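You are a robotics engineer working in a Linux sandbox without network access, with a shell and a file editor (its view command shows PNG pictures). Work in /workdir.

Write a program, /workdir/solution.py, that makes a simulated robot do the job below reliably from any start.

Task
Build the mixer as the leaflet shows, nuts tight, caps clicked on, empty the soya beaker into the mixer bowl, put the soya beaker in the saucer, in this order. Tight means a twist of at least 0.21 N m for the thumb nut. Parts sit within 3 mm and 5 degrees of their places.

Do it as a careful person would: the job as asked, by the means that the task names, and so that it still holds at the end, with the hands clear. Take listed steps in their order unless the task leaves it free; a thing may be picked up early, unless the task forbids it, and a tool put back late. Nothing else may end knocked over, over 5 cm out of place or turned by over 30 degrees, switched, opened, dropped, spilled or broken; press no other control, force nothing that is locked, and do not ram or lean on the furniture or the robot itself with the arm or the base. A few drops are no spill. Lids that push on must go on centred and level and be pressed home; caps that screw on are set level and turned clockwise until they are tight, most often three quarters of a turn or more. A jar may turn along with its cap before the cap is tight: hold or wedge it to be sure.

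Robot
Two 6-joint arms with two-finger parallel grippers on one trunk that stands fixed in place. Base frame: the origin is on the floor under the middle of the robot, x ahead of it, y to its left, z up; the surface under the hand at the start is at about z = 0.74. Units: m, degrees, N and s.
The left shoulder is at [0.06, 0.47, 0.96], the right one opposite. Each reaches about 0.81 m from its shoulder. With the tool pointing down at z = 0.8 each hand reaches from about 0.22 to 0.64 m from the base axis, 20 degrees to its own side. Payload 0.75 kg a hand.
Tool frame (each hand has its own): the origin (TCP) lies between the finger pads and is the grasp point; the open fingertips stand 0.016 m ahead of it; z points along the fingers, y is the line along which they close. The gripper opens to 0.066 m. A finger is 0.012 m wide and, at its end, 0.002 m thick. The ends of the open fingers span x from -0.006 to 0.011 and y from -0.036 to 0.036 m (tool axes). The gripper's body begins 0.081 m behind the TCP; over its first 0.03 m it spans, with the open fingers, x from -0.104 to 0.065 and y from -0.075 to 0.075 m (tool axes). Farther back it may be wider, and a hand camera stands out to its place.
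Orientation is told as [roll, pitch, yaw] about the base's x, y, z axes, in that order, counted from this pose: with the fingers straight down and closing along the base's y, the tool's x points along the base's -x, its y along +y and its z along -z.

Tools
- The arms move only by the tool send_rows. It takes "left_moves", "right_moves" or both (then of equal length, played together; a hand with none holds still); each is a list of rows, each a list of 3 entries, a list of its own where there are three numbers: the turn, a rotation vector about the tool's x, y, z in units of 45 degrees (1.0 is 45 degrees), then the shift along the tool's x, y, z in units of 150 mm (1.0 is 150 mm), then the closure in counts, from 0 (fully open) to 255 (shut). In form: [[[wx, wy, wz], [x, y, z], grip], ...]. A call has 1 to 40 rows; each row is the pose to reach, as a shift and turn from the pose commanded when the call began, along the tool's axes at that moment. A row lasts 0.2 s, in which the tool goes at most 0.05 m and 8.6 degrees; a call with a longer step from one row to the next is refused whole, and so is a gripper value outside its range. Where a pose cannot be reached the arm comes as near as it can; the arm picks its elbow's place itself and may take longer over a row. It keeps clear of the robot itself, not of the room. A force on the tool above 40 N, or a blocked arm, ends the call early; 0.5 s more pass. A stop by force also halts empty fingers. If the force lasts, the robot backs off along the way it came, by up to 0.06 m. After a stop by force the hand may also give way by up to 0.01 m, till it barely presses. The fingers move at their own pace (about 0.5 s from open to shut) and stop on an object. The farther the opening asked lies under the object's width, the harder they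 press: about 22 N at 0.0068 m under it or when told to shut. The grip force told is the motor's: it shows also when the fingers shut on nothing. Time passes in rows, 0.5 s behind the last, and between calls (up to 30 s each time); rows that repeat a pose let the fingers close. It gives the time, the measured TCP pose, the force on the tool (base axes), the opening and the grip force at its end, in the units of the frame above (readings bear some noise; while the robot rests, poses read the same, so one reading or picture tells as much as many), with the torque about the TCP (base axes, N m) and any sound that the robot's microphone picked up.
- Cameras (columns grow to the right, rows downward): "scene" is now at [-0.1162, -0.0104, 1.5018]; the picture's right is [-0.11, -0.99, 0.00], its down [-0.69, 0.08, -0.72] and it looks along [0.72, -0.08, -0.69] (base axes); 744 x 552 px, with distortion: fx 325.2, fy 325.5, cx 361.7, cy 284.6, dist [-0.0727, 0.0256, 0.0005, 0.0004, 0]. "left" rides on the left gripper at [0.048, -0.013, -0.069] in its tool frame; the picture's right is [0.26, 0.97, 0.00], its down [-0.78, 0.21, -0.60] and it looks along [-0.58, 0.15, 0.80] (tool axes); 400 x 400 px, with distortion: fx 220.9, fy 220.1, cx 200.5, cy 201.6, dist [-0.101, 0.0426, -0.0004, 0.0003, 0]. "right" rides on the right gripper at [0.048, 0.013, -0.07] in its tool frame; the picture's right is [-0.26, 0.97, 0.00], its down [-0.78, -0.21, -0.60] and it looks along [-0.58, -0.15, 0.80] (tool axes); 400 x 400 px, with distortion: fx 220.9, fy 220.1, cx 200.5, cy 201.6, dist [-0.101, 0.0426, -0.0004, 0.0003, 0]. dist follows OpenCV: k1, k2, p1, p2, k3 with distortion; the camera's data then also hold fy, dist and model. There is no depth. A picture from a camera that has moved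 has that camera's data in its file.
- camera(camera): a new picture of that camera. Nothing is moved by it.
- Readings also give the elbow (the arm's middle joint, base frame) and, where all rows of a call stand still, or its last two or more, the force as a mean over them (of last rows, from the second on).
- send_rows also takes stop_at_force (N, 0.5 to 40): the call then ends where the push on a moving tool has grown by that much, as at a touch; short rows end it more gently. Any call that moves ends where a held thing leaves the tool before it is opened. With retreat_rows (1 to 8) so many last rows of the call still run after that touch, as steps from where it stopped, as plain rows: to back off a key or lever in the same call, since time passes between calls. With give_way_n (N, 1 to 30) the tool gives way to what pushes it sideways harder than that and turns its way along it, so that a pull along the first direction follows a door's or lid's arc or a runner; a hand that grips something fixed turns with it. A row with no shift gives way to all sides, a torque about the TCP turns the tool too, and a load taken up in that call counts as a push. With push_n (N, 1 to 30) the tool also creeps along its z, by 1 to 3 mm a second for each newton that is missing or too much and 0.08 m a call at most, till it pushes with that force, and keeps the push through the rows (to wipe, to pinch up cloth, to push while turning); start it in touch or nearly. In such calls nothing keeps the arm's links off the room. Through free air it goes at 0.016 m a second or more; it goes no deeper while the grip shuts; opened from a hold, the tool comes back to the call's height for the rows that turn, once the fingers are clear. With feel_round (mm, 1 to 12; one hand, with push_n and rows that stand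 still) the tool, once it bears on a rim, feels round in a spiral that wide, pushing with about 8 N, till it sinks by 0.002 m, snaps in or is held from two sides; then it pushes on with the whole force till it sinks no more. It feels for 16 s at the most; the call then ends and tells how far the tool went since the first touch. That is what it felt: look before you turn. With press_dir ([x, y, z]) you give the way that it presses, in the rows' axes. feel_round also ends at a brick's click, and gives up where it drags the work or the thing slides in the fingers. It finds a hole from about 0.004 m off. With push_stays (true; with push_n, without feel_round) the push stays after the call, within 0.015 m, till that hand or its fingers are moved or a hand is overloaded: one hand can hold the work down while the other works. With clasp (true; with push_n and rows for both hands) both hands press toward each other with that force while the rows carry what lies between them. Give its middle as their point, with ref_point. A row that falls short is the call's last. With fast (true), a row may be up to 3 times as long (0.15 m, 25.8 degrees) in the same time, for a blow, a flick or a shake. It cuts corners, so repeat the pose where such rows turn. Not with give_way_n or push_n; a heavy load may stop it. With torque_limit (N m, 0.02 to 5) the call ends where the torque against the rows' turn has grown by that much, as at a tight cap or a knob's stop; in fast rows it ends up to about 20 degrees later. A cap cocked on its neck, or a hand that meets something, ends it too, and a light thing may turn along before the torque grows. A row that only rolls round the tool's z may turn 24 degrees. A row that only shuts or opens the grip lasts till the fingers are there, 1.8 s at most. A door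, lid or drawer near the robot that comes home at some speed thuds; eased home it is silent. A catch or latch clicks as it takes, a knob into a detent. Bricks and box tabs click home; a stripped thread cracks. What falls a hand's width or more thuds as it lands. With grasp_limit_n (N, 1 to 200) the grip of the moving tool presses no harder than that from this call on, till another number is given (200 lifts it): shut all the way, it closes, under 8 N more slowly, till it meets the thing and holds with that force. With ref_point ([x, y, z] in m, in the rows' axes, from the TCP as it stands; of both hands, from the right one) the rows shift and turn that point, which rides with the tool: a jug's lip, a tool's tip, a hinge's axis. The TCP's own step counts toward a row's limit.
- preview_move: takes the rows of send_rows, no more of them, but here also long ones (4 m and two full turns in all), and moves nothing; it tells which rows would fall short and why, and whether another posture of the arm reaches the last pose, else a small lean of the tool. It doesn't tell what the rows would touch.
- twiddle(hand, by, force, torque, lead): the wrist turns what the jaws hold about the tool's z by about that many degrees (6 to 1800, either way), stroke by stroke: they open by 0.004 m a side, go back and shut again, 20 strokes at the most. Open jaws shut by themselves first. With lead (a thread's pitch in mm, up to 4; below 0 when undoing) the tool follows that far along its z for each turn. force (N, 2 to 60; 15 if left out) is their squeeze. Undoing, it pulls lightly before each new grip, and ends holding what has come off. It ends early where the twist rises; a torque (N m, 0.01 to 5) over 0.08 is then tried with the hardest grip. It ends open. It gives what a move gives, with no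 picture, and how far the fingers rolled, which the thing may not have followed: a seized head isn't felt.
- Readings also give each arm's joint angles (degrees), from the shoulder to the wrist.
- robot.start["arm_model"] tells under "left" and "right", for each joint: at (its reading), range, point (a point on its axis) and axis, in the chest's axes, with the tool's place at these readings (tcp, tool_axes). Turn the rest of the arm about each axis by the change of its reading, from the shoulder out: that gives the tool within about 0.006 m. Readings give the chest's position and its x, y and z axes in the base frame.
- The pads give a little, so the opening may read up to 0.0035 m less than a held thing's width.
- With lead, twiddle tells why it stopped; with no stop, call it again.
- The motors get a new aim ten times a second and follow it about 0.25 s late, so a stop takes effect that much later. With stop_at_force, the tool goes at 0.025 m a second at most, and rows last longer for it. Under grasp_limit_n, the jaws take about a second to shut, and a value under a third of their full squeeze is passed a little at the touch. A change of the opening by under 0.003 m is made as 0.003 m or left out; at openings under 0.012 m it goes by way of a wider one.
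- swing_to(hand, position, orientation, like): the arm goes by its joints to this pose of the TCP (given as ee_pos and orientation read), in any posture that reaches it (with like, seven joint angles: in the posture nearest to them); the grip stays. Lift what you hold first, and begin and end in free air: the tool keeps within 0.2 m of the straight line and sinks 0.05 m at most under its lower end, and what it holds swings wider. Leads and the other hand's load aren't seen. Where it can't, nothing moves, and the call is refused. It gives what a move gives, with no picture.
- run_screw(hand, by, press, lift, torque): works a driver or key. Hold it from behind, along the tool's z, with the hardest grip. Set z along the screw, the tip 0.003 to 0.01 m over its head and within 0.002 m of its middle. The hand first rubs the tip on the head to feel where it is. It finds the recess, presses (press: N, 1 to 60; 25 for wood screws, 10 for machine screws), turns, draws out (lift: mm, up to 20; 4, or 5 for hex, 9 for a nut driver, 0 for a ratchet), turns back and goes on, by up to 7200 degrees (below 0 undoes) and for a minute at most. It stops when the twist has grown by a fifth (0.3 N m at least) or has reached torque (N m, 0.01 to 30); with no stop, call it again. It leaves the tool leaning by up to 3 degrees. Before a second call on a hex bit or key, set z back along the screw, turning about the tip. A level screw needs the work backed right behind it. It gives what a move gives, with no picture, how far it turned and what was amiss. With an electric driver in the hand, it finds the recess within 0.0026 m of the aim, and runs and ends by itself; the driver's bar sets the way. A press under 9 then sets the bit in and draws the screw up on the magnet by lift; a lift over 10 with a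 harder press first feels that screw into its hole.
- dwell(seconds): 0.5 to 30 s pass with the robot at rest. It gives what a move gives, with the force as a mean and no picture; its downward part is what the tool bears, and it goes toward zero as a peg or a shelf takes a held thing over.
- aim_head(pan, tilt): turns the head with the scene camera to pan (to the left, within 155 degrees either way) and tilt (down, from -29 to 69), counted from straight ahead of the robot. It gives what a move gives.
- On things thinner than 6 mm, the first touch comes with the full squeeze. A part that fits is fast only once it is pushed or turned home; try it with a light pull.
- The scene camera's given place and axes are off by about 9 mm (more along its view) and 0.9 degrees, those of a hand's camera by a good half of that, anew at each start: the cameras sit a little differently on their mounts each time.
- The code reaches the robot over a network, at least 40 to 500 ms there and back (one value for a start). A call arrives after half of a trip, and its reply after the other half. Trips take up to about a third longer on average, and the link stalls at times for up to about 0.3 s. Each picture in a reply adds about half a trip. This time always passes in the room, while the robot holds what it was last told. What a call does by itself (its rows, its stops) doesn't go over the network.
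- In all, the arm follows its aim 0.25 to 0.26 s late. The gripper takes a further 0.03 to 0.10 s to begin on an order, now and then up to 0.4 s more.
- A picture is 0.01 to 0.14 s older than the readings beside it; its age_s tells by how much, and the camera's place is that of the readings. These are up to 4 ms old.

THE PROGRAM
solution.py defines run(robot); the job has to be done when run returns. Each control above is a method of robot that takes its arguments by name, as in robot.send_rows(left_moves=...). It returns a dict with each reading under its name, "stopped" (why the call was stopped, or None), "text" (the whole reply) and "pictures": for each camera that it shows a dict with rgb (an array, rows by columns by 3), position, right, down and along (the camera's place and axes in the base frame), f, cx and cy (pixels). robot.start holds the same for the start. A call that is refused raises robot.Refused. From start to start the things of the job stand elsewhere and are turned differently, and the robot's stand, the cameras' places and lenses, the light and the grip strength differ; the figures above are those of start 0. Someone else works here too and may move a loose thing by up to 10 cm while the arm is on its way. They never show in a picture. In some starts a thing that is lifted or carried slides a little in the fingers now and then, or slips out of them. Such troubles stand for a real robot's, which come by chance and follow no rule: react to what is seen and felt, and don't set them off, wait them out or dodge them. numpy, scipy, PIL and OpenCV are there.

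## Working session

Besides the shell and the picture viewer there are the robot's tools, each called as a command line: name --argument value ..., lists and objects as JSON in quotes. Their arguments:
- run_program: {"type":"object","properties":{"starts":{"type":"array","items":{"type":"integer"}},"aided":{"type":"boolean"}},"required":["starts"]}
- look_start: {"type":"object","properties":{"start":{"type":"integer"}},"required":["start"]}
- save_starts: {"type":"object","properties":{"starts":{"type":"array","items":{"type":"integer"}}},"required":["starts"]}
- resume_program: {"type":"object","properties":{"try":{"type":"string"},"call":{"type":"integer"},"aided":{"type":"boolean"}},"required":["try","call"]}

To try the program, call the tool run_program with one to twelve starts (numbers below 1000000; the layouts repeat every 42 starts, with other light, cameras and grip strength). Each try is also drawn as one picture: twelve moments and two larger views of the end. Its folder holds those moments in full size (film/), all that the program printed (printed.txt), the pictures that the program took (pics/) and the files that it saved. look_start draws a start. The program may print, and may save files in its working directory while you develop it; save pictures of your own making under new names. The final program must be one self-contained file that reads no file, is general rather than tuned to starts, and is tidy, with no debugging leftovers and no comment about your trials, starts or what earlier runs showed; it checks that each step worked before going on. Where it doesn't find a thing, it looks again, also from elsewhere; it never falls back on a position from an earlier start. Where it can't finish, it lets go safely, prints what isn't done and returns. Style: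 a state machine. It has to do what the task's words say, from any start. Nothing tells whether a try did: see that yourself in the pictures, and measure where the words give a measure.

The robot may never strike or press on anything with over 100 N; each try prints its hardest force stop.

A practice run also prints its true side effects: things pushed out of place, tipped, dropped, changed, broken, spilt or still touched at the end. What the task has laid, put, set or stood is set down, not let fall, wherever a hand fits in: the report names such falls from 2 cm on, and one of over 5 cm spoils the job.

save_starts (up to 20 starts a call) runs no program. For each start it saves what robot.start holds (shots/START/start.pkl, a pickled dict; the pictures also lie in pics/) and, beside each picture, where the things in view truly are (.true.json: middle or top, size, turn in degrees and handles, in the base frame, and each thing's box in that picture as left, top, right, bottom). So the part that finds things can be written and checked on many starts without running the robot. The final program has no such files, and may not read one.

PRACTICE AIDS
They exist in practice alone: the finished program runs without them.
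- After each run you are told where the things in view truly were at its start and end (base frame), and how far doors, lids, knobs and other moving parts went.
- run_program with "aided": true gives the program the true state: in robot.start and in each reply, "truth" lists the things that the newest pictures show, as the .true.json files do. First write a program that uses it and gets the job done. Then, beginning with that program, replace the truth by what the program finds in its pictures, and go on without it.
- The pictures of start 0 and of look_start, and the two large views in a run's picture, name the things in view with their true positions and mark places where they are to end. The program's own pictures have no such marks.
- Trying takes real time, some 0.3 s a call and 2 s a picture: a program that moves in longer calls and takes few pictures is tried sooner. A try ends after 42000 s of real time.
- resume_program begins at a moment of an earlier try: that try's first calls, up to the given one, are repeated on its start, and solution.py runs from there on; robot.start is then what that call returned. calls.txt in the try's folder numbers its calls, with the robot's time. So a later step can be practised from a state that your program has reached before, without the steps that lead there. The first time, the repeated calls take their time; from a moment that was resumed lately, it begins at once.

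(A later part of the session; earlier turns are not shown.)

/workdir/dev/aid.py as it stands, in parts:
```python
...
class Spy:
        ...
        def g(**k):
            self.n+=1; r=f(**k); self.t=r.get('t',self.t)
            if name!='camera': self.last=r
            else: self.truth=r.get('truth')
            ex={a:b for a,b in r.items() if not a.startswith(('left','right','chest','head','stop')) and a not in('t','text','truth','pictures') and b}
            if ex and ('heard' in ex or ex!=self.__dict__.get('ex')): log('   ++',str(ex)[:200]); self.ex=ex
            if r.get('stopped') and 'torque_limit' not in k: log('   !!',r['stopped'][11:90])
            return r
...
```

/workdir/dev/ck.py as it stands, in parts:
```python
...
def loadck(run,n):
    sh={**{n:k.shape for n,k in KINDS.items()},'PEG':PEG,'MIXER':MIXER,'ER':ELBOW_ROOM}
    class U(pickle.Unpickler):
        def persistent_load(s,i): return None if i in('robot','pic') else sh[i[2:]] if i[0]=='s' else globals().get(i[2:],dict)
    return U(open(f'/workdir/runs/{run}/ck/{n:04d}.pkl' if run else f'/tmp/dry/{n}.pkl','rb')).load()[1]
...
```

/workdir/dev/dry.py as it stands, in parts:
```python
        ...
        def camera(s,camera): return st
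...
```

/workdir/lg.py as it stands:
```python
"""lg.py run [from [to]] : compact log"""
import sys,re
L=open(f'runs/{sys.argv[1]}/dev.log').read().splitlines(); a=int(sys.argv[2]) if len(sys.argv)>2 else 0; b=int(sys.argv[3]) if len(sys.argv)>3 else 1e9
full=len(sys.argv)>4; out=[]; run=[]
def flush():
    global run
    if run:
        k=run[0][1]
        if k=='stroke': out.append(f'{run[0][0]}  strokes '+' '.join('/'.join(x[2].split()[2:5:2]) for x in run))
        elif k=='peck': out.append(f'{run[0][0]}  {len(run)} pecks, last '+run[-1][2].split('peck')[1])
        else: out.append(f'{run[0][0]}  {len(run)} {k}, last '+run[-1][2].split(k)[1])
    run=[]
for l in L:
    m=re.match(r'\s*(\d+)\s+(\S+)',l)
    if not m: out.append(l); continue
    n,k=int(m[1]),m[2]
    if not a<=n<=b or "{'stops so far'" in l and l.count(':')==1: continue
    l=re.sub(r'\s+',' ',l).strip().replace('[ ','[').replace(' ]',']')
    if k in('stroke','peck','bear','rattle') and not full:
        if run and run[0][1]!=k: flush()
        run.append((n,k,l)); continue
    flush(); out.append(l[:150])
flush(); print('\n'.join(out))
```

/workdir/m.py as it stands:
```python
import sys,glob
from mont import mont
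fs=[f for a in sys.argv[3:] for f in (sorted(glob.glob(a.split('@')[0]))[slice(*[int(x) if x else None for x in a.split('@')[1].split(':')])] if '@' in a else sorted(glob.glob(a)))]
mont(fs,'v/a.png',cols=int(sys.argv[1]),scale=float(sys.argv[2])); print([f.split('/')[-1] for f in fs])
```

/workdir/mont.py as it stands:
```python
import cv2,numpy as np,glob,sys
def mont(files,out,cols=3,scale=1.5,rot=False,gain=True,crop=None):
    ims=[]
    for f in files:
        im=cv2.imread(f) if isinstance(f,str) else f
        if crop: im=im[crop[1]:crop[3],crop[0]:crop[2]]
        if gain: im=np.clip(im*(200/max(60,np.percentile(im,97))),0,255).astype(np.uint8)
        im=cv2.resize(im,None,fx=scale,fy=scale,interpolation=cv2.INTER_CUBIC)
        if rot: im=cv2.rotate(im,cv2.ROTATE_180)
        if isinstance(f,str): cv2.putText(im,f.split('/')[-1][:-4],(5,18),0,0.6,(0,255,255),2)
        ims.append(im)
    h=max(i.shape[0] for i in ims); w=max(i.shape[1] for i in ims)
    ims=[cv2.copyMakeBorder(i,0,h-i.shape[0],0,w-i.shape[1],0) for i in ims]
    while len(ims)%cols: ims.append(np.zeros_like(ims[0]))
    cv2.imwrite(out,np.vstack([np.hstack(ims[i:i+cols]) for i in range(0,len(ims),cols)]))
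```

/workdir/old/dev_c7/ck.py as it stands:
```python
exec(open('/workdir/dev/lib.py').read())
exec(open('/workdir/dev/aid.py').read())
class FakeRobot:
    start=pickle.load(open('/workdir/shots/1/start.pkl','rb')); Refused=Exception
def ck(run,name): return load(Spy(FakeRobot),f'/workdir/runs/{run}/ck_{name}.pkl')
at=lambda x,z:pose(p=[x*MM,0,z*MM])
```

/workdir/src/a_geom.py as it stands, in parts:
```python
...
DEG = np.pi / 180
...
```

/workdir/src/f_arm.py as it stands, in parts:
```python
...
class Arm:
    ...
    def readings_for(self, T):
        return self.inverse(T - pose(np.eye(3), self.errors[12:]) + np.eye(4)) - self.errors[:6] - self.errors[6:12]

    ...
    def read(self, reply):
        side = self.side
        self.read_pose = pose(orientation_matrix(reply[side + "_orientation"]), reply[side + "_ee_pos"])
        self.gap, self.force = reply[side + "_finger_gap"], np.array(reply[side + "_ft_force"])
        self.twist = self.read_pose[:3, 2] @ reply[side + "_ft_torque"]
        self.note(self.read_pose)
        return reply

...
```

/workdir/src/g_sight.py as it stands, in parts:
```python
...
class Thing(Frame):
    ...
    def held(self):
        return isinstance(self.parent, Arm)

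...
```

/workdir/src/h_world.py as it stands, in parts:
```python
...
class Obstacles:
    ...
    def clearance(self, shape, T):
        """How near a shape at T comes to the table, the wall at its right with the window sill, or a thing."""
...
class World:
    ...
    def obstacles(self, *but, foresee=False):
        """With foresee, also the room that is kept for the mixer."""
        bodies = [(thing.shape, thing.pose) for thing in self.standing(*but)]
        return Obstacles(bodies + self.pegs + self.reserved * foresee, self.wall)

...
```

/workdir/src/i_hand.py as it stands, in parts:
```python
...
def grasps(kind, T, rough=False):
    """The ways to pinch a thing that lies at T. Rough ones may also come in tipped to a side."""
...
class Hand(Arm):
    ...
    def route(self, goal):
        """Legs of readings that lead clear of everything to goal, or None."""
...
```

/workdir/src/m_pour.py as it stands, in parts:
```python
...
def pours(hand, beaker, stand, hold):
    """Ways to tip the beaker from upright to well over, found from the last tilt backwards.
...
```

run_program --starts '[171,174,176,177,179,180]' --aided true

```text
start 171: the program ran to its end; ended at 2218 s after 1094 calls; force stops 0; side effects: none; picture: runs/081_start171/film.png
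truly, at the start (base frame, m): mixer stand middle [0.512, -0.02, 0.808], turned 72.0 degrees; mixer bowl middle [0.567, 0.318, 0.776], turned 8.0 degrees; mixer paddle middle [0.558, -0.305, 0.807], turned -92.0 degrees; mixer bridge middle [0.347, -0.1, 0.745], turned -90.0 degrees; long sleeve middle [0.385, -0.35, 0.795], turned -98.0 degrees; long sleeve middle [0.377, -0.409, 0.795], turned -98.0 degrees; shaft bush middle [0.326, -0.517, 0.758], turned -87.0 degrees; mixer crank middle [0.609, -0.432, 0.757], turned 140.0 degrees; thumb nut middle [0.436, -0.244, 0.747], turned -90.0 degrees; thumb nut middle [0.445, -0.635, 0.747], turned -109.0 degrees; shaft cap middle [0.396, -0.256, 0.748], turned 2.0 degrees; crank cap middle [0.559, -0.604, 0.751], turned -39.0 degrees; soya beaker middle [0.306, 0.11, 0.783], turned -3.0 degrees; saucer top [0.314, 0.233, 0.744], turned -76.0 degrees; peg board middle [0.347, -0.42, 0.753], turned -98.0 degrees; saucer middle [0.314, 0.233, 0.746], turned -76.0 degrees
truly, at the end (base frame, m): mixer stand middle [0.4, -0.099, 0.808], turned 144.0 degrees; mixer bowl middle [0.402, -0.1, 0.79], turned -13.0 degrees; mixer paddle middle [0.402, -0.099, 0.825], turned -35.0 degrees; mixer bridge middle [0.401, -0.099, 0.854], turned -36.0 degrees; long sleeve middle [0.501, -0.173, 0.801], turned -89.0 degrees; long sleeve middle [0.3, -0.025, 0.801], turned -44.0 degrees; shaft bush middle [0.401, -0.099, 0.859], turned -24.0 degrees; mixer crank middle [0.373, -0.079, 0.885], turned 145.0 degrees; thumb nut middle [0.501, -0.173, 0.866], turned -99.0 degrees; thumb nut middle [0.299, -0.025, 0.866], turned -52.0 degrees; shaft cap middle [0.402, -0.099, 0.889], turned -3.0 degrees; crank cap middle [0.344, -0.059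, 0.898], turned -54.0 degrees; soya beaker middle [0.315, 0.233, 0.787], turned 15.0 degrees; saucer top [0.314, 0.233, 0.744], turned -76.0 degrees; peg board middle [0.347, -0.42, 0.753], turned -97.0 degrees; saucer middle [0.314, 0.233, 0.746], turned -76.0 degrees
The job is done.

start 174: the program ran to its end; ended at 2093 s after 1007 calls; force stops 0; side effects: none; picture: runs/081_start174/film.png
truly, at the start (base frame, m): mixer stand middle [0.54, -0.123, 0.808], turned -90.0 degrees; mixer bowl middle [0.541, 0.286, 0.776], turned -179.0 degrees; mixer paddle middle [0.667, -0.368, 0.807], turned -40.0 degrees; mixer bridge middle [0.389, -0.084, 0.745], turned -95.0 degrees; long sleeve middle [0.349, -0.343, 0.795], turned -85.0 degrees; long sleeve middle [0.354, -0.403, 0.795], turned -85.0 degrees; shaft bush middle [0.311, -0.509, 0.758], turned -84.0 degrees; mixer crank middle [0.595, -0.545, 0.757], turned -143.0 degrees; thumb nut middle [0.506, -0.503, 0.747], turned 177.0 degrees; thumb nut middle [0.535, -0.403, 0.747], turned 53.0 degrees; shaft cap middle [0.456, -0.479, 0.748], turned 163.0 degrees; crank cap middle [0.282, -0.141, 0.751], turned -70.0 degrees; soya beaker middle [0.49, 0.11, 0.783], turned -61.0 degrees; saucer top [0.378, 0.274, 0.744], turned -98.0 degrees; saucer middle [0.378, 0.274, 0.746], turned -98.0 degrees; peg board middle [0.328, -0.42, 0.753], turned -85.0 degrees
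truly, at the end (base frame, m): mixer stand middle [0.422, -0.156, 0.808], turned -61.0 degrees; mixer bowl middle [0.421, -0.156, 0.79], turned 180.0 degrees; mixer paddle middle [0.422, -0.156, 0.825], turned -62.0 degrees; mixer bridge middle [0.422, -0.156, 0.854], turned -61.0 degrees; long sleeve middle [0.481, -0.265, 0.801], turned -49.0 degrees; long sleeve middle [0.362, -0.046, 0.801], turned -40.0 degrees; shaft bush middle [0.422, -0.156, 0.859], turned -28.0 degrees; mixer crank middle [0.438, -0.186, 0.885], turned -63.0 degrees; thumb nut middle [0.362, -0.046, 0.866], turned 167.0 degrees; thumb nut middle [0.482, -0.265, 0.866], turned 53.0 degrees; shaft cap middle [0.423, -0.156, 0.89], turned -155.0 degrees; crank cap middle [0.455, -0.218, 0.898], turned 139.0 degrees; soya beaker middle [0.481, 0.394, 0.783], turned -36.0 degrees; saucer top [0.378, 0.274, 0.744], turned -98.0 degrees; peg board middle [0.326, -0.421, 0.753], turned -85.0 degrees; saucer middle [0.378, 0.274, 0.746], turned -98.0 degrees
Not done: empty the beaker, put the beaker in the saucer

start 176: the program ran to its end; ended at 2176 s after 1008 calls; force stops 0; side effects: none; picture: runs/081_start176/film.png
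truly, at the start (base frame, m): mixer stand middle [0.454, -0.064, 0.808], turned 79.0 degrees; mixer bowl middle [0.534, 0.247, 0.776], turned 163.0 degrees; mixer paddle middle [0.581, -0.298, 0.807], turned 180.0 degrees; mixer bridge middle [0.268, -0.053, 0.745], turned -93.0 degrees; long sleeve middle [0.294, -0.269, 0.795], turned -90.0 degrees; long sleeve middle [0.294, -0.329, 0.795], turned -90.0 degrees; shaft bush middle [0.549, -0.433, 0.75], turned 96.0 degrees; mixer crank middle [0.469, -0.507, 0.757], turned 73.0 degrees; thumb nut middle [0.364, -0.298, 0.747], turned -62.0 degrees; thumb nut middle [0.439, -0.266, 0.747], turned -115.0 degrees; shaft cap middle [0.373, -0.352, 0.748], turned 172.0 degrees; crank cap middle [0.486, -0.367, 0.751], turned 171.0 degrees; soya beaker middle [0.375, 0.152, 0.783], turned -86.0 degrees; saucer top [0.32, 0.267, 0.744], turned 160.0 degrees; saucer middle [0.32, 0.267, 0.746], turned 160.0 degrees; peg board middle [0.266, -0.344, 0.753], turned -90.0 degrees
truly, at the end (base frame, m): mixer stand middle [0.406, -0.109, 0.808], turned 134.0 degrees; mixer bowl middle [0.406, -0.109, 0.79], turned 125.0 degrees; mixer paddle middle [0.406, -0.109, 0.825], turned -133.0 degrees; mixer bridge middle [0.406, -0.109, 0.854], turned 134.0 degrees; long sleeve middle [0.492, -0.2, 0.801], turned -99.0 degrees; long sleeve middle [0.32, -0.019, 0.801], turned -54.0 degrees; mixer crank middle [0.382, -0.086, 0.885], turned 136.0 degrees; thumb nut middle [0.32, -0.018, 0.866], turned -163.0 degrees; thumb nut middle [0.493, -0.199, 0.866], turned -126.0 degrees; shaft cap middle [0.407, -0.109, 0.889], turned 173.0 degrees; crank cap middle [0.356, -0.061, 0.898], turned -63.0 degrees; soya beaker middle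 [0.319, 0.267, 0.787], turned -108.0 degrees; saucer top [0.32, 0.267, 0.744], turned 160.0 degrees; peg board middle [0.265, -0.344, 0.753], turned -90.0 degrees; saucer middle [0.32, 0.267, 0.746], turned 160.0 degrees
The job is done.

start 177: the program ran to its end; ended at 2325 s after 1119 calls; force stops 0; side effects: none; picture: runs/081_start177/film.png
truly, at the start (base frame, m): mixer stand middle [0.582, -0.049, 0.808], turned -46.0 degrees; mixer bowl middle [0.595, 0.324, 0.776], turned -126.0 degrees; mixer paddle middle [0.751, -0.417, 0.807], turned -3.0 degrees; mixer bridge middle [0.382, -0.028, 0.745], turned -89.0 degrees; long sleeve middle [0.393, -0.296, 0.795], turned -87.0 degrees; long sleeve middle [0.396, -0.356, 0.795], turned -87.0 degrees; shaft bush middle [0.341, -0.457, 0.758], turned 152.0 degrees; mixer crank middle [0.369, -0.541, 0.757], turned -4.0 degrees; thumb nut middle [0.612, -0.327, 0.747], turned -41.0 degrees; thumb nut middle [0.548, -0.236, 0.747], turned 174.0 degrees; shaft cap middle [0.367, -0.203, 0.748], turned -133.0 degrees; crank cap middle [0.512, -0.405, 0.751], turned -99.0 degrees; soya beaker middle [0.379, 0.163, 0.783], turned 101.0 degrees; saucer top [0.383, 0.302, 0.744], turned -114.0 degrees; saucer middle [0.383, 0.302, 0.746], turned -114.0 degrees; peg board middle [0.369, -0.373, 0.753], turned -87.0 degrees
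truly, at the end (base frame, m): mixer stand middle [0.448, -0.145, 0.808], turned -49.0 degrees; mixer bowl middle [0.447, -0.146, 0.79], turned -126.0 degrees; mixer paddle middle [0.447, -0.146, 0.825], turned -47.0 degrees; mixer bridge middle [0.448, -0.146, 0.854], turned -49.0 degrees; long sleeve middle [0.529, -0.24, 0.801], turned -96.0 degrees; long sleeve middle [0.366, -0.05, 0.801], turned -50.0 degrees; shaft bush middle [0.447, -0.146, 0.859], turned -172.0 degrees; mixer crank middle [0.423, -0.122, 0.885], turned 134.0 degrees; thumb nut middle [0.366, -0.05, 0.866], turned -25.0 degrees; thumb nut middle [0.529, -0.24, 0.866], turned 127.0 degrees; shaft cap middle [0.447, -0.146, 0.889], turned -132.0 degrees; crank cap middle [0.398, -0.096, 0.898], turned -74.0 degrees; soya beaker middle [0.382, 0.302, 0.787], turned 73.0 degrees; saucer top [0.383, 0.302, 0.744], turned -114.0 degrees; peg board middle [0.365, -0.374, 0.753], turned -86.0 degrees; saucer middle [0.383, 0.302, 0.746], turned -114.0 degrees
The job is done.

start 179: the program ran to its end; ended at 2003 s after 981 calls; force stops 0; side effects: none; picture: runs/081_start179/film.png
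truly, at the start (base frame, m): mixer stand middle [0.562, -0.001, 0.808], turned -69.0 degrees; mixer bowl middle [0.562, 0.342, 0.776], turned 38.0 degrees; mixer paddle middle [0.608, -0.306, 0.807], turned 101.0 degrees; mixer bridge middle [0.356, -0.026, 0.745], turned -98.0 degrees; long sleeve middle [0.393, -0.282, 0.795], turned -90.0 degrees; long sleeve middle [0.393, -0.342, 0.795], turned -90.0 degrees; shaft bush middle [0.466, -0.347, 0.75], turned -30.0 degrees; mixer crank middle [0.513, -0.531, 0.757], turned -72.0 degrees; thumb nut middle [0.281, -0.499, 0.747], turned -56.0 degrees; thumb nut middle [0.38, -0.389, 0.755], turned -133.0 degrees; shaft cap middle [0.452, -0.201, 0.748], turned 100.0 degrees; crank cap middle [0.552, -0.411, 0.751], turned -56.0 degrees; soya beaker middle [0.325, 0.173, 0.783], turned 19.0 degrees; saucer top [0.332, 0.311, 0.744], turned -113.0 degrees; saucer middle [0.332, 0.311, 0.746], turned -113.0 degrees; peg board middle [0.366, -0.358, 0.753], turned -90.0 degrees
truly, at the end (base frame, m): mixer stand middle [0.432, -0.131, 0.808], turned -49.0 degrees; mixer bowl middle [0.433, -0.131, 0.79], turned -98.0 degrees; mixer paddle middle [0.433, -0.132, 0.825], turned 127.0 degrees; mixer bridge middle [0.432, -0.131, 0.854], turned -49.0 degrees; long sleeve middle [0.513, -0.225, 0.801], turned -98.0 degrees; long sleeve middle [0.35, -0.036, 0.801], turned -52.0 degrees; shaft bush middle [0.433, -0.131, 0.859], turned 3.0 degrees; mixer crank middle [0.454, -0.158, 0.885], turned -52.0 degrees; thumb nut middle [0.351, -0.036, 0.866], turned -13.0 degrees; thumb nut middle [0.513, -0.226, 0.866], turned -168.0 degrees; shaft cap middle [0.433, -0.132, 0.889], turned 78.0 degrees; crank cap middle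 [0.476, -0.187, 0.898], turned 123.0 degrees; soya beaker middle [0.329, 0.3, 0.787], turned -97.0 degrees; saucer top [0.332, 0.311, 0.744], turned -113.0 degrees; peg board middle [0.365, -0.358, 0.753], turned -90.0 degrees; saucer middle [0.332, 0.311, 0.746], turned -113.0 degrees
The job is done.

start 180: the program ran to its end; ended at 3228 s after 1504 calls; force stops 0; side effects: none; picture: runs/081_start180/film.png
truly, at the start (base frame, m): mixer stand middle [0.49, -0.103, 0.808], turned 91.0 degrees; mixer bowl middle [0.53, 0.263, 0.776], turned -23.0 degrees; mixer paddle middle [0.556, -0.338, 0.807], turned -78.0 degrees; mixer bridge middle [0.314, -0.139, 0.745], turned -93.0 degrees; long sleeve middle [0.412, -0.352, 0.795], turned -111.0 degrees; long sleeve middle [0.391, -0.408, 0.795], turned -111.0 degrees; shaft bush middle [0.515, -0.462, 0.75], turned -49.0 degrees; mixer crank middle [0.652, -0.519, 0.757], turned 169.0 degrees; thumb nut middle [0.319, 0.047, 0.747], turned 101.0 degrees; thumb nut middle [0.377, -0.329, 0.755], turned 53.0 degrees; shaft cap middle [0.263, -0.494, 0.749], turned -72.0 degrees; crank cap middle [0.548, -0.559, 0.751], turned 169.0 degrees; soya beaker middle [0.344, 0.147, 0.783], turned 127.0 degrees; saucer top [0.324, 0.282, 0.744], turned -55.0 degrees; saucer middle [0.324, 0.282, 0.746], turned -55.0 degrees; peg board middle [0.359, -0.412, 0.753], turned -111.0 degrees
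truly, at the end (base frame, m): mixer stand middle [0.4, -0.15, 0.808], turned 131.0 degrees; mixer bowl middle [0.4, -0.15, 0.79], turned -138.0 degrees; mixer paddle middle [0.4, -0.15, 0.825], turned -47.0 degrees; mixer bridge middle [0.399, -0.15, 0.854], turned -50.0 degrees; long sleeve middle [0.481, -0.246, 0.801], turned -100.0 degrees; long sleeve middle [0.319, -0.055, 0.801], turned -56.0 degrees; shaft bush middle [0.4, -0.15, 0.859], turned -14.0 degrees; mixer crank middle [0.376, -0.125, 0.885], turned 133.0 degrees; thumb nut middle [0.481, -0.245, 0.866], turned 39.0 degrees; thumb nut middle [0.319, -0.055, 0.866], turned 63.0 degrees; shaft cap middle [0.4, -0.15, 0.889], turned 101.0 degrees; crank cap middle [0.352, -0.099, 0.898], turned 3.0 degrees; soya beaker middle [0.324, 0.281, 0.787], turned -101.0 degrees; saucer top [0.325, 0.282, 0.744], turned -55.0 degrees; peg board middle [0.357, -0.412, 0.753], turned -110.0 degrees; saucer middle [0.325, 0.282, 0.746], turned -55.0 degrees
The job is done.
```

```bash
cd /workdir; grep "SETBACK\|setbacks\|!!\|Error\|hardest\|final twist" runs/081_start*/dev.log | sed 's/runs.081_start//; s/.dev.log://; s/  */ /g' | cut -c1-150; python lg.py 081_start174 900 1010 | tail -40; cat src/m_pour.py
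```

```text
171 498 SETBACK the bush is not home check_seat
171 642 final twist 0.38 gap 26.5 turned 6
171 658 final twist 0.41 gap 25.2 turned 8
171 823 final twist 0.40 gap 25.2 turned 44
171 836 final twist 0.49 gap 25.8 turned 2
171 1094 stand [ 403.7 -100.2 143.9] t 2218 setbacks 1 mem 320
174 278 SETBACK the bridge is not where it was seen fetch/pick_up/take_hold/reach_for/confirm
174 520 final twist 0.38 gap 24.8 turned 31
174 533 final twist 0.42 gap 24.8 turned 4
174 645 final twist 0.40 gap 24.8 turned 30
174 659 final twist 0.44 gap 24.8 turned 3
174 674 SETBACK the fingers are held up at the crank fetch/pick_up/take_hold/reach_for
174 842 SETBACK the beaker can't be poured as it is held empty_beaker/pour
174 864 SETBACK the beaker can't be poured as it is held empty_beaker/pour
174 887 SETBACK the beaker can't be poured as it is held empty_beaker/pour
174 909 SETBACK the beaker can't be poured as it is held empty_beaker/pour
174 931 SETBACK the beaker can't be poured as it is held empty_beaker/pour
174 952 SETBACK the beaker can't be poured as it is held empty_beaker/pour
174 973 SETBACK the beaker can't be poured as it is held empty_beaker/pour
174 994 SETBACK the beaker can't be poured as it is held empty_beaker/pour
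174 1007 stand [ 416.4 -155.2 118.7] t 2093 setbacks 10 mem 325
176 46 SETBACK the fingers are held up at the bridge walk_stand/stage_any/stage/pick_up/take_hold/reach_for
176 159 SETBACK the bowl is not where it was seen fetch/pick_up/take_hold/reach_for/confirm
176 538 final twist 0.42 gap 25.2 turned 4
176 551 final twist 0.40 gap 25.9 turned 2
176 717 final twist 0.44 gap 25.2 turned 13
176 728 final twist 0.44 gap 25.2 turned 1
176 1008 stand [ 408.4 -108.8 133.5] t 2176 setbacks 2 mem 322
177 119 !! row 4 (left hand): the arm was blocked; the commanded pose is now the measured 
177 166 !! row 4 (right hand): the held thing left the tool; the commanded pose is now the
177 639 final twist 0.41 gap 24.5 turned 31
177 658 final twist 0.39 gap 23.8 turned 19
177 791 final twist 0.40 gap 25.2 turned 6
177 815 final twist 0.36 gap 22.7 turned 35
177 816 !! row 1 (right hand): the held thing left the tool; the commanded pose is now the
177 1119 stand [ 449.7 -142.6 131.1] t 2325 setbacks 0 mem 308
179 154 !! row 4 (right hand): the held thing left the tool; the commanded pose is now the
179 212 SETBACK the bowl is not home check_seat
179 241 SETBACK the bowl is not home check_seat
179 593 final twist 0.43 gap 25.0 turned 37
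179 603 final twist 0.39 gap 25.0 turned 2
179 729 final twist 0.41 gap 25.2 turned 26
179 740 final twist 0.42 gap 25.0 turned 1
179 981 stand [ 430.1 -132. 130.4] t 2003 setbacks 2 mem 309
180 77 SETBACK the nut is not where it was seen walk_stand/stage_some/stage_any/stage/pick_up/take_hold/reach_for/confirm
180 460 final twist 0.47 gap 25.1 turned 32
180 472 final twist 0.45 gap 26.2 turned -0
180 632 final twist 0.38 gap 25.1 turned 30
180 658 final twist 0.40 gap 25.1 turned 30
180 893 SETBACK the shaft cap is the other way round fetch/stage/pick_up/take_hold/reach_for/confirm
180 1049 SETBACK the shaft cap does not find its way in fit
180 1234 SETBACK the shaft cap does not find its way in fit
180 1249 SETBACK the shaft cap is the other way round fetch/pick_up/take_hold/reach_for/confirm
180 1403 SETBACK there are still beans in the beaker place_beaker
180 1437 SETBACK the beaker can't be set down as it is held place_beaker/easiest_target
180 1504 stand [ 396.2 -155.1 129.8] t 3228 setbacks 7 mem 362
909 gap 53.6 in hand [6.3 0.8 8.5] turn [-0.7 8.8 -0.5]
909 SETBACK the beaker can't be poured as it is held empty_beaker/pour
909 == recover (empty the beaker) t 1923
921 == empty_beaker (empty the beaker) t 1945
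921 pick beaker left cost 6.7 lean 61 w 54 [485.4 407.6 782.5] -> [485.1 -102.7 841.5]
931 gap 54.0 in hand [2. -0.1 -2.2] turn [-0.1 -0.8 -0.3]
931 SETBACK the beaker can't be poured as it is held empty_beaker/pour
931 == recover (empty the beaker) t 1963
943 == empty_beaker (empty the beaker) t 1982
943 pick beaker left cost 6.7 lean 61 w 54 [476.6 394.2 782.5] -> [485.1 -102.7 841.5]
952 gap 53.6 in hand [1.4 0.1 -2.2] turn [-0.2 -0.4 -0.5]
952 SETBACK the beaker can't be poured as it is held empty_beaker/pour
952 == recover (empty the beaker) t 1998
964 == empty_beaker (empty the beaker) t 2016
964 pick beaker left cost 6.7 lean 61 w 54 [475.1 394.7 782.5] -> [485.2 -102.7 841.5]
973 gap 54.0 in hand [1.5 -0.3 -2.2] turn [0. -0.8 -0.]
973 SETBACK the beaker can't be poured as it is held empty_beaker/pour
973 == recover (empty the beaker) t 2032
985 == empty_beaker (empty the beaker) t 2050
985 pick beaker left cost 6.7 lean 61 w 54 [476.6 394.4 782.5] -> [485.3 -102.7 841.5]
994 gap 53.6 in hand [1.2 0.2 -2.1] turn [-0.3 -0.3 -0.6]
994 SETBACK the beaker can't be poured as it is held empty_beaker/pour
994 == give_up (empty the beaker) t 2067
1007 stand [416.4 -155.2 118.7] t 2093 setbacks 10 mem 325
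# ---------------------------------------------------------------------------
# Pouring from the beaker into the bowl, beside the bridge
# ---------------------------------------------------------------------------

TILTS = np.array([0, 20, 40, 58, 75, 92, 108, 123, 138]) * DEG
LIP = np.array([27.9, 0, 85]) * MM
SPINS = np.array([pose(rot_z(angle * DEG)) for angle in range(0, 360, 15)])


def tipped_poses(tilt):
    """The beaker's poses on the stand at a tilt, its lip over the bowl and its x toward the lip, with their costs."""
    poses, costs = [], []
    for side, toward, height in itertools.product((1, -1), SPINS[:, :3, :3], np.arange(98, 200, 11) * MM):
        outward, R = toward[1, 0] * side, toward @ rot_y(tilt)
        lip = np.array([-0.022 * toward[0, 0], side * (0.05 - 0.009 * outward), height])
        if tilt < 70 * DEG or height < 0.15 and outward < 0.55:
            poses.append(pose(R, lip - R @ LIP))
            costs.append((12 * (height - 0.098) + 0.3 * max(outward, 0)) * (0.15 + (tilt > 70 * DEG)))
    return np.array(poses), np.array(costs)


def pours(hand, beaker, stand, hold):
    """Ways to tip the beaker from upright to well over, found from the last tilt backwards.
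    Best first, and one for each heading of the tool: their costs and the tool's poses."""
    relief, onward = Relief(beaker.world.obstacles(beaker)), None
    for tilt in TILTS[::-1]:
        poses, costs = tipped_poses(tilt)
        clear = relief.headroom(beaker.shape, stand.pose @ poses) > 5 * MM
        tools = (stand.pose @ poses[clear, None] @ SPINS @ hold).reshape(-1, 4, 4)
        costs, q = costs[clear].repeat(len(SPINS)) + hand.strain(tools) / len(TILTS), hand.readings_for(tools)
        some = np.flatnonzero(costs < 2)
        if onward:
            later_costs, later_q, later = onward
            jumps = cdist(q[some], later_q, "chebyshev")
            apart = cdist(tools[some, :3, 3], later[:, 0, :3, 3])
            sums = np.where((jumps < 42 * DEG) & (apart < 0.04), later_costs + 0.3 * jumps ** 2 + 2 * apart, np.inf)
            costs[some] += sums.min(1)
            follower = dict(zip(some, sums.argmin(1)))
        some = some[np.argsort(costs[some])[:np.isfinite(costs[some]).sum()]]
        some = some[relief.headroom(hand_shape(56), tools[some]) > 7 * MM][:600]
        if not len(some):
            return []
        ways = np.array([[tools[k], *later[follower[k]]] for k in some]) if onward else tools[some, None]
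        onward = costs[some], q[some], ways
    facings = [round(heading(way[0, :, 1]) / (15 * DEG)) for way in ways]
    return [(costs[some[k]], ways[k]) for k in sorted(np.unique(facings, return_index=True)[1])]


def pouring_starts(hand, beaker, stand):
    """The beaker's poses before a pour, and a function that costs the tool's poses there; None if it can't pour."""
    holds = {round(grasp.held[2, 0], 2): grasp.held for grasp in grasps(beaker.kind, beaker.pose) if grasp.lean > 35}
    found = [(cost, way[0], hold) for hold in holds.values() for cost, way in pours(hand, beaker, stand, hold)]
    if not found:
        return None
    costs, axes = np.array([entry[0] for entry in found]), np.array([entry[1][:3, :3].ravel() for entry in found])

    def cost(tools):
        alike = tools[..., :3, :3].reshape(*tools.shape[:-2], 9) @ axes.T > 1 + 2 * np.cos(3 * DEG)
        return np.where(alike, costs, np.inf).min(-1)

    _, start, hold = min(found, key=first)
    return beaker.kind.alike(start @ inv(hold)), cost


def pour(hand, stand):
    """Tips the beaker slowly over the bowl, rocks it a little, and rights it again."""
    beaker, obstacles = hand.held, hand.world.obstacles()
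    for _, way in pours(hand, beaker, stand, inv(beaker.local)):
        if all(hand.clearance(obstacles, T, load=False) > 4 * MM for T in way) and hand.route(way[0]):
            break
    else:
        raise Setback("the beaker can't be poured as it is held")
    on_stand = inv(stand.pose) @ way @ beaker.local
    hand.travel(way[0])
    hand.look(stand, beaker)
    way = stand.pose @ on_stand @ inv(beaker.local)
    for tilt, T in zip(TILTS, way):
        hand.move(T, 0.012 if tilt < 70 * DEG else 0.004)
        hand.check()
        hand.settle(T, across=3 * MM, along=3 * MM, lean=3 * DEG, tries=1)
    for T in [*way[[-2, -1, -1]], *way[-2::-1]]:
        hand.move(T, 0.025)
        hand.check()


def shows_beans(view, beaker):
    """Whether the beaker's floor looks mottled and paler than its own deep orange; None if it can't be seen."""
    floor = np.array([rot_z(a * DEG)[:, 0] * r * MM + UP * 8 * MM for r in range(0, 18, 2) for a in range(0, 360, 15)])
    pixels, shown = view.pixels_of(apply(beaker.pose, floor))
    shown &= ~beaker.shape.hides(apply(inv(beaker.pose), view.pose[:3, 3]), floor, -2 * MM)
    if shown.mean() < 0.6:
        return None
    red, _, blue = sample(blur(view.level, 1.2), pixels[None, shown])[0].T
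    return red.std() > 0.19 * red.mean() and blue.mean() > 0.25 * red.mean() or blue.mean() > 0.55 * red.mean()
```

```bash
cd /workdir && cat dev/ck.py | head -30; ls runs/081_start174/ck | tail -12 | tr '\n' ' '; python lg.py 081_start174 825 845; cat > t60.py <<'EOF'
exec(open('/workdir/dev/ck.py').read())
job=loadck('081_start174',int(sys.argv[1])); b=job.beaker
for hand in job.hands:
    holds = {round(g.held[2, 0], 2): g.held for g in grasps(b.kind, b.pose) if g.lean > 35}
    ob=job.world.obstacles(b)
    for k,h in holds.items():
        P=pours(hand,b,job.stand,h)
        print(hand.side,k,len(P),[(round(c,1),round(min(hand.clearance(ob,T,.054,False) for T in w)*1e3),bool(hand.route(w[0]))) for c,w in P[:5]])
        if P: print(np.round(hand.readings_for(P[0][1])/DEG)[[0,4,8]])
EOF
python t60.py 943
```

```text
exec(open('/workdir/dev/lib.py').read())
def loadck(run,n):
    sh={**{n:k.shape for n,k in KINDS.items()},'PEG':PEG,'MIXER':MIXER,'ER':ELBOW_ROOM}
    class U(pickle.Unpickler):
        def persistent_load(s,i): return None if i in('robot','pic') else sh[i[2:]] if i[0]=='s' else globals().get(i[2:],dict)
    return U(open(f'/workdir/runs/{run}/ck/{n:04d}.pkl' if run else f'/tmp/dry/{n}.pkl','rb')).load()[1]
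import json,glob
def views_of(run,job,n0,n1):
    """Views of the looks with n0<=n<=n1, for the job of a checkpoint."""
    L=pickle.load(open(f'/workdir/runs/{run}/looks.pkl','rb')); keys={l['key']:l for l in L if n0<=l['n']<=n1}; out=[]
    files=sorted(glob.glob(f'/workdir/runs/{run}/pics/*.png'),key=lambda f:int(f.split('/')[-1].split('_')[0]))
    for f in files:
        rgb=cv2.imread(f)[:,:,::-1].copy(); l=keys.pop(int(blur(rgb.astype(np.float32),0.6).astype(np.int64).sum()),None)
        if l:
            d=json.load(open(f[:-3]+'json')); d['rgb']=rgb; h=job.left if l['side']=='left' else job.right
            h.gap=l['gap']; h.q=None; v=View(h.camera,d); v.balance(l['tc']); v.n=l['n']; out.append(v)
        if not keys: break
    return out
0710.pkl 0760.pkl 0774.pkl 0817.pkl 0831.pkl 0854.pkl 0876.pkl 0899.pkl 0921.pkl 0943.pkl 0964.pkl 0985.pkl 825  1 bear, last  [-0. -0. -4.] at [417.3 -155.6 898.2] read [-1. 0.2 10.9] gap 4.0
826 ++ {'heard': 'snap'}
826  2 bear, last  [-0. -0. -10.] at [417.4 -154.7 897.1] read [5.5 5. 22.6] gap 4.0
831 == empty_beaker (empty the beaker) t 1774
831 pick beaker left cost 6.5 lean 61 w 54 [486.1 113.4 782.6] -> [485.3 -102.1 841.5]
842 gap 53.6 in hand [-0.5 0.4 -1.8] turn [-0.1 -1.3 -0.1]
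842 SETBACK the beaker can't be poured as it is held empty_beaker/pour
842 == recover (empty the beaker) t 1801
left -0.62 0 []
left 0.62 0 []
left -0.71 0 []
left 0.71 0 []
left -0.8 0 []
left 0.8 0 []
left -0.87 0 []
left 0.87 3 [(np.float64(4.6), 9, True), (np.float64(4.6), 9, True), (np.float64(4.7), 9, True)]
[[ -43.   59.   42.  -60.   47. -102.]
 [ -47.   65.   37.  -70.   31.  -16.]
 [ -47.   61.   50. -100.   40.   92.]]
left -0.93 0 []
left 0.93 3 [(np.float64(3.7), 8, True), (np.float64(3.7), 7, True), (np.float64(3.8), 8, True)]
[[-42.  59.  47. -74.  45. -89.]
 [-49.  64.  37. -42.  31. -42.]
 [-65.  56.  52.  83.  30. -94.]]
right -0.62 0 []
right 0.62 0 []
right -0.71 19 [(np.float64(3.5), 9, True), (np.float64(3.5), 9, True), (np.float64(3.5), 6, True), (np.float64(3.5), 9, True), (np.float64(3.6), 9, True)]
[[  34.    9.  124.   65.   38. -101.]
 [  35.   15.  133.  118.   36.  -42.]
 [  21.   36.  132.  122.   86.    5.]]
right 0.71 0 []
right -0.8 13 [(np.float64(3.0), 6, True), (np.float64(3.0), 6, True), (np.float64(3.1), 6, True), (np.float64(3.1), 6, True), (np.float64(3.1), 6, True)]
[[  27.   13.  119.   66.   56. -117.]
 [  32.   13.  132.  104.   38.  -38.]
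 [  22.   30.  135.  122.   76.    8.]]
right 0.8 0 []
right -0.87 10 [(np.float64(2.8), -22, True), (np.float64(2.8), -22, True), (np.float64(2.8), -22, True), (np.float64(2.8), -22, True), (np.float64(2.9), -22, True)]
[[  18.   15.  123.   71.   65. -128.]
 [  32.   24.  102.   31.   65.   -6.]
 [  22.   27.  135.  119.   70.    1.]]
right 0.87 1 [(np.float64(3.2), -4, True)]
[[  65.   50.   61.  -39.  116.  -36.]
 [  41.   16.  107.   22.   49. -123.]
 [  18.   25.  125.   98.   74. -165.]]
right -0.93 6 [(np.float64(2.6), 8, True), (np.float64(2.7), -1, True), (np.float64(2.7), 9, True), (np.float64(2.7), 8, True), (np.float64(2.8), 9, True)]
[[  19.   18.  124.   78.   69. -134.]
 [  33.   13.  135.  111.   37.  -54.]
 [  24.   22.  136.  120.   61.    4.]]
right 0.93 7 [(np.float64(2.2), 8, True), (np.float64(2.2), 8, True), (np.float64(2.4), -2, True), (np.float64(2.8), 9, True), (np.float64(2.8), 8, True)]
[[ 16.  50.  62.  63.  92.  70.]
 [ 44.  49.  50. -17.  83.  47.]
 [ 61.  51.  64. -68.  95. 113.]]
```

```bash
cd /workdir && python lg.py 081_start180 1330 1510; ls runs/081_start180/look | awk '$1>="1345"' | tr '\n' ' '
```

```text
1330  2 pecks, last  off [-0.7 1.2] rim 10.9 yaw 0.0 at [2.2 1.6 2.3]
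1340 let go at [2.1 1.7 2.5] seen True [0.1 0.2 2.9]
1340 == check_seat (fit the shaft cap) t 2827
1344 == press_cap (fit the shaft cap) t 2836
1352  2 bear, last  [-0. -0. -7.] at [395.6 -154.4 897.9] read [0.4 0.5 14.9] gap 4.2
1354 ++ {'heard': 'snap'}
1354  1 bear, last  [-0. -0. -10.] at [396.5 -154.5 896.9] read [2.8 3.3 20.9] gap 4.0
1358 == empty_beaker (empty the beaker) t 2861
1358 pick beaker left cost 5.3 lean 61 w 54 [342.9 143.7 783.3] -> [469.7 -109.9 841.3]
1370 gap 54.8 in hand [-0.5 -0.3 0.4] turn [0.1 -0.5 0.2]
1392 == place_beaker (put the beaker in the saucer) t 2967
1403 SETBACK there are still beans in the beaker place_beaker
1403 == recover (empty the beaker) t 2992
1406 == empty_beaker (empty the beaker) t 2996
1406 pick beaker left cost 5.1 lean 68 w 54 [324.6 277. 788.] -> [469.8 -110.2 841.4]
1415 gap 53.7 in hand [-0.1 -0.4 -1.3] turn [0.1 -1. 0.1]
1437 == place_beaker (put the beaker in the saucer) t 3092
1437 SETBACK the beaker can't be set down as it is held place_beaker/easiest_target
1437 == recover (put the beaker in the saucer) t 3092
1440 look paddle:False 0.34
1449 == place_beaker (put the beaker in the saucer) t 3117
1449 pick beaker left cost 0.2 lean 0 w 54 [463.4 358.3 782.7] -> [324.4 278.4 744.5]
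1460 gap 54.1 in hand [0.7 0.1 0.1] turn [0.5 0.2 -0.]
1471 == inspect () t 3162
1503 == finish () t 3222
1504 stand [396.2 -155.1 129.8] t 3228 setbacks 7 mem 362
1348.jpg 1358.jpg 1362.jpg 1365.jpg 1370.jpg 1372.jpg 1394.jpg 1401.jpg 1403.jpg 1409.jpg 1411.jpg 1415.jpg 1417.jpg 1440.jpg 1442.jpg 1449.jpg 1452.jpg 1455.jpg 1460.jpg 1462.jpg 1469.jpg 1471.jpg 1475.jpg 1476.jpg 1478.jpg 1479.jpg 1481.jpg 1482.jpg 1484.jpg 1485.jpg 1487.jpg 1488.jpg 1490.jpg 1491.jpg 1493.jpg 1494.jpg 1496.jpg 1497.jpg 1499.jpg 1500.jpg 1502.jpg 1503.jpg 
```

```bash
cd /workdir && python m.py 3 0.6 runs/081_start180/look/{1372,1394,1403,1417,1471,1476}.jpg
```

```text
['1372.jpg', '1394.jpg', '1403.jpg', '1417.jpg', '1471.jpg', '1476.jpg']
```

View /workdir/v/a.png

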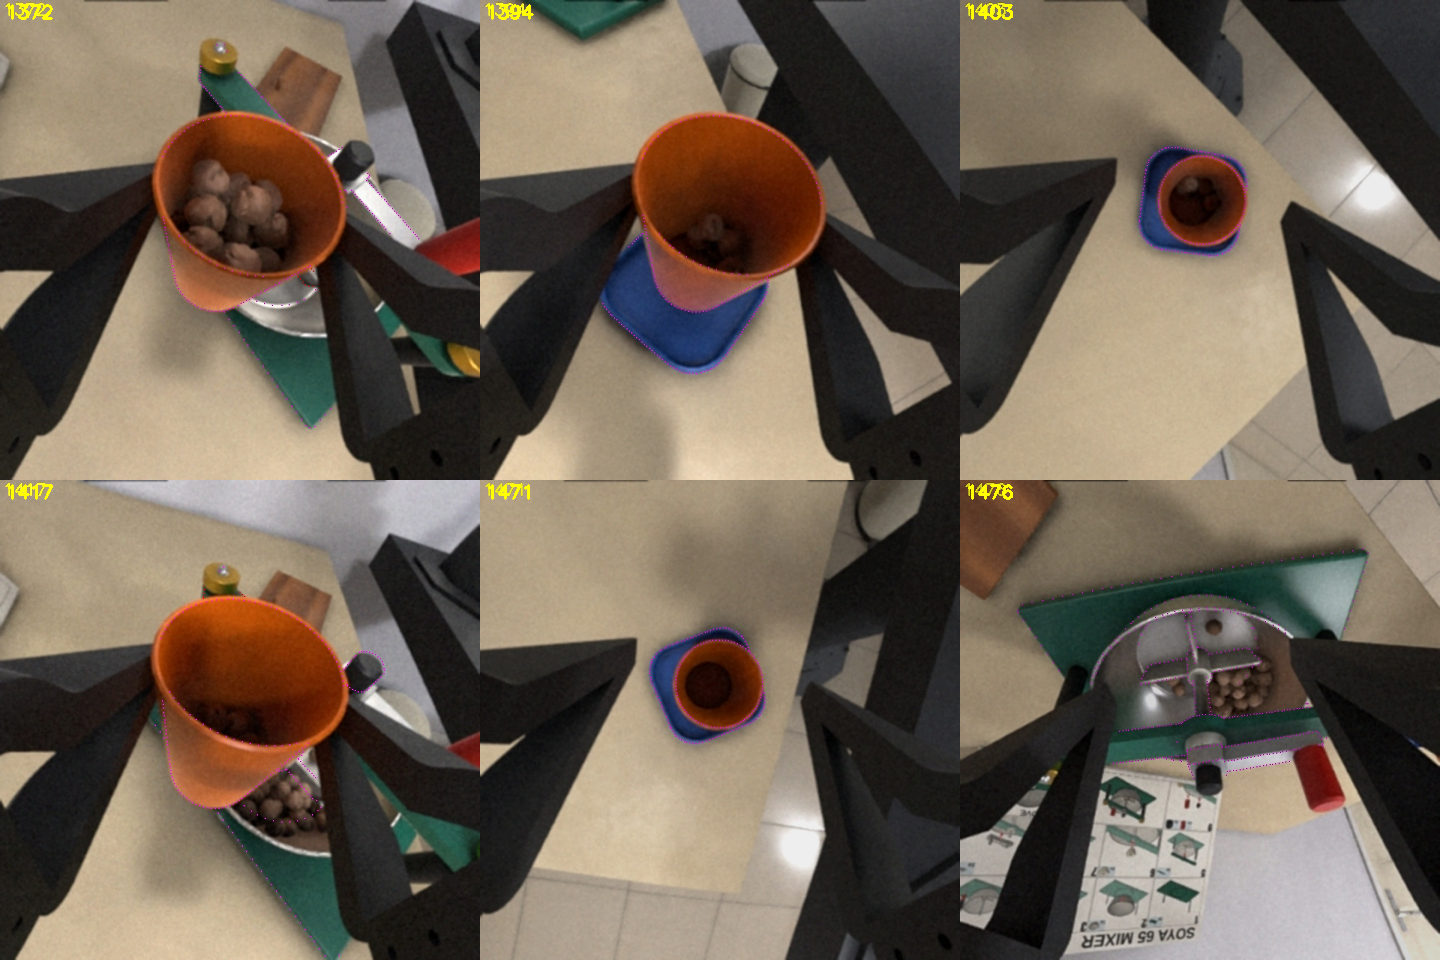

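```bash
cd /workdir && sed -n '1371,1394p' runs/081_start180/calls.txt | awk '{printf "%s:%s ",$1,$2}'; cat > solution.py <<'EOF'
def run(robot):
    r=robot.camera(camera='left')
    print([t for t in r['truth'] if 'beaker' in t['name']])
    robot.camera(camera='scene')
    robot.dwell(seconds=8)
    robot.camera(camera='left')
    robot.camera(camera='right')
EOF
```

```text
1371:2898.9 1372:2899.2 1373:2901.5 1374:2904.4 1375:2907.8 1376:2910.7 1377:2916.4 1378:2922.2 1379:2927.9 1380:2935.8 1381:2940.2 1382:2942.6 1383:2944.9 1384:2946.8 1385:2949.2 1386:2951.9 1387:2954.4 1388:2956.9 1389:2959.7 1390:2962.2 1391:2964.7 1392:2967.0 1393:2974.9 1394:2975.1 
```

resume_program --try "081_start180" --call 1384 --aided true

```text
start 180: the program ran to its end; ended at 2957 s after 5 calls; force stops 0; side effects: sm chunks is still touched; picture: runs/082_start180/film.png
truly, at the start (base frame, m): mixer stand middle [0.49, -0.103, 0.808], turned 91.0 degrees; mixer bowl middle [0.53, 0.263, 0.776], turned -23.0 degrees; mixer paddle middle [0.556, -0.338, 0.807], turned -78.0 degrees; mixer bridge middle [0.314, -0.139, 0.745], turned -93.0 degrees; long sleeve middle [0.412, -0.352, 0.795], turned -111.0 degrees; long sleeve middle [0.391, -0.408, 0.795], turned -111.0 degrees; shaft bush middle [0.515, -0.462, 0.75], turned -49.0 degrees; mixer crank middle [0.652, -0.519, 0.757], turned 169.0 degrees; thumb nut middle [0.319, 0.047, 0.747], turned 101.0 degrees; thumb nut middle [0.377, -0.329, 0.755], turned 53.0 degrees; shaft cap middle [0.263, -0.494, 0.749], turned -72.0 degrees; crank cap middle [0.548, -0.559, 0.751], turned 169.0 degrees; soya beaker middle [0.344, 0.147, 0.783], turned 127.0 degrees; saucer top [0.324, 0.282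, 0.744], turned -55.0 degrees; saucer middle [0.324, 0.282, 0.746], turned -55.0 degrees; peg board middle [0.359, -0.412, 0.753], turned -111.0 degrees
truly, at the end (base frame, m): mixer stand middle [0.4, -0.15, 0.808], turned 131.0 degrees; mixer bowl middle [0.4, -0.15, 0.79], turned -138.0 degrees; mixer paddle middle [0.4, -0.15, 0.825], turned -47.0 degrees; mixer bridge middle [0.399, -0.15, 0.854], turned -50.0 degrees; long sleeve middle [0.481, -0.246, 0.801], turned -100.0 degrees; long sleeve middle [0.319, -0.055, 0.801], turned -56.0 degrees; shaft bush middle [0.4, -0.15, 0.859], turned -14.0 degrees; mixer crank middle [0.377, -0.125, 0.885], turned 133.0 degrees; thumb nut middle [0.481, -0.245, 0.866], turned 39.0 degrees; thumb nut middle [0.319, -0.055, 0.866], turned 63.0 degrees; shaft cap middle [0.4, -0.15, 0.889], turned 101.0 degrees; crank cap middle [0.352, -0.099, 0.898], turned 3.0 degrees; soya beaker middle [0.453, -0.143, 0.91], turned 1.0 degrees; saucer top [0.324, 0.282, 0.744], turned -55.0 degrees; leaflet middle [0.78, -0.12, 0.873], turned -82.0 degrees; peg board middle [0.357, -0.412, 0.753], turned -110.0 degrees
[{'name': 'soya beaker', 'centre': [0.453, -0.143, 0.909], 'size': [0.058, 0.057, 0.085], 'yaw': 1.0, 'tilt': 138, 'foot_top_z': [0.851, 0.967]}]
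```

```bash
cd /workdir; ls -t runs/082_start180/pics/*.png | head -8; python m.py 2 1.3 $(ls runs/082_start180/pics/*.png | sort -t/ -k4 -n | tail -4)
```

```text
runs/082_start180/pics/1455_left.png
runs/082_start180/pics/1456_scene.png
runs/082_start180/pics/1458_left.png
runs/082_start180/pics/1459_right.png
['1455_left.png', '1456_scene.png', '1458_left.png', '1459_right.png']
```

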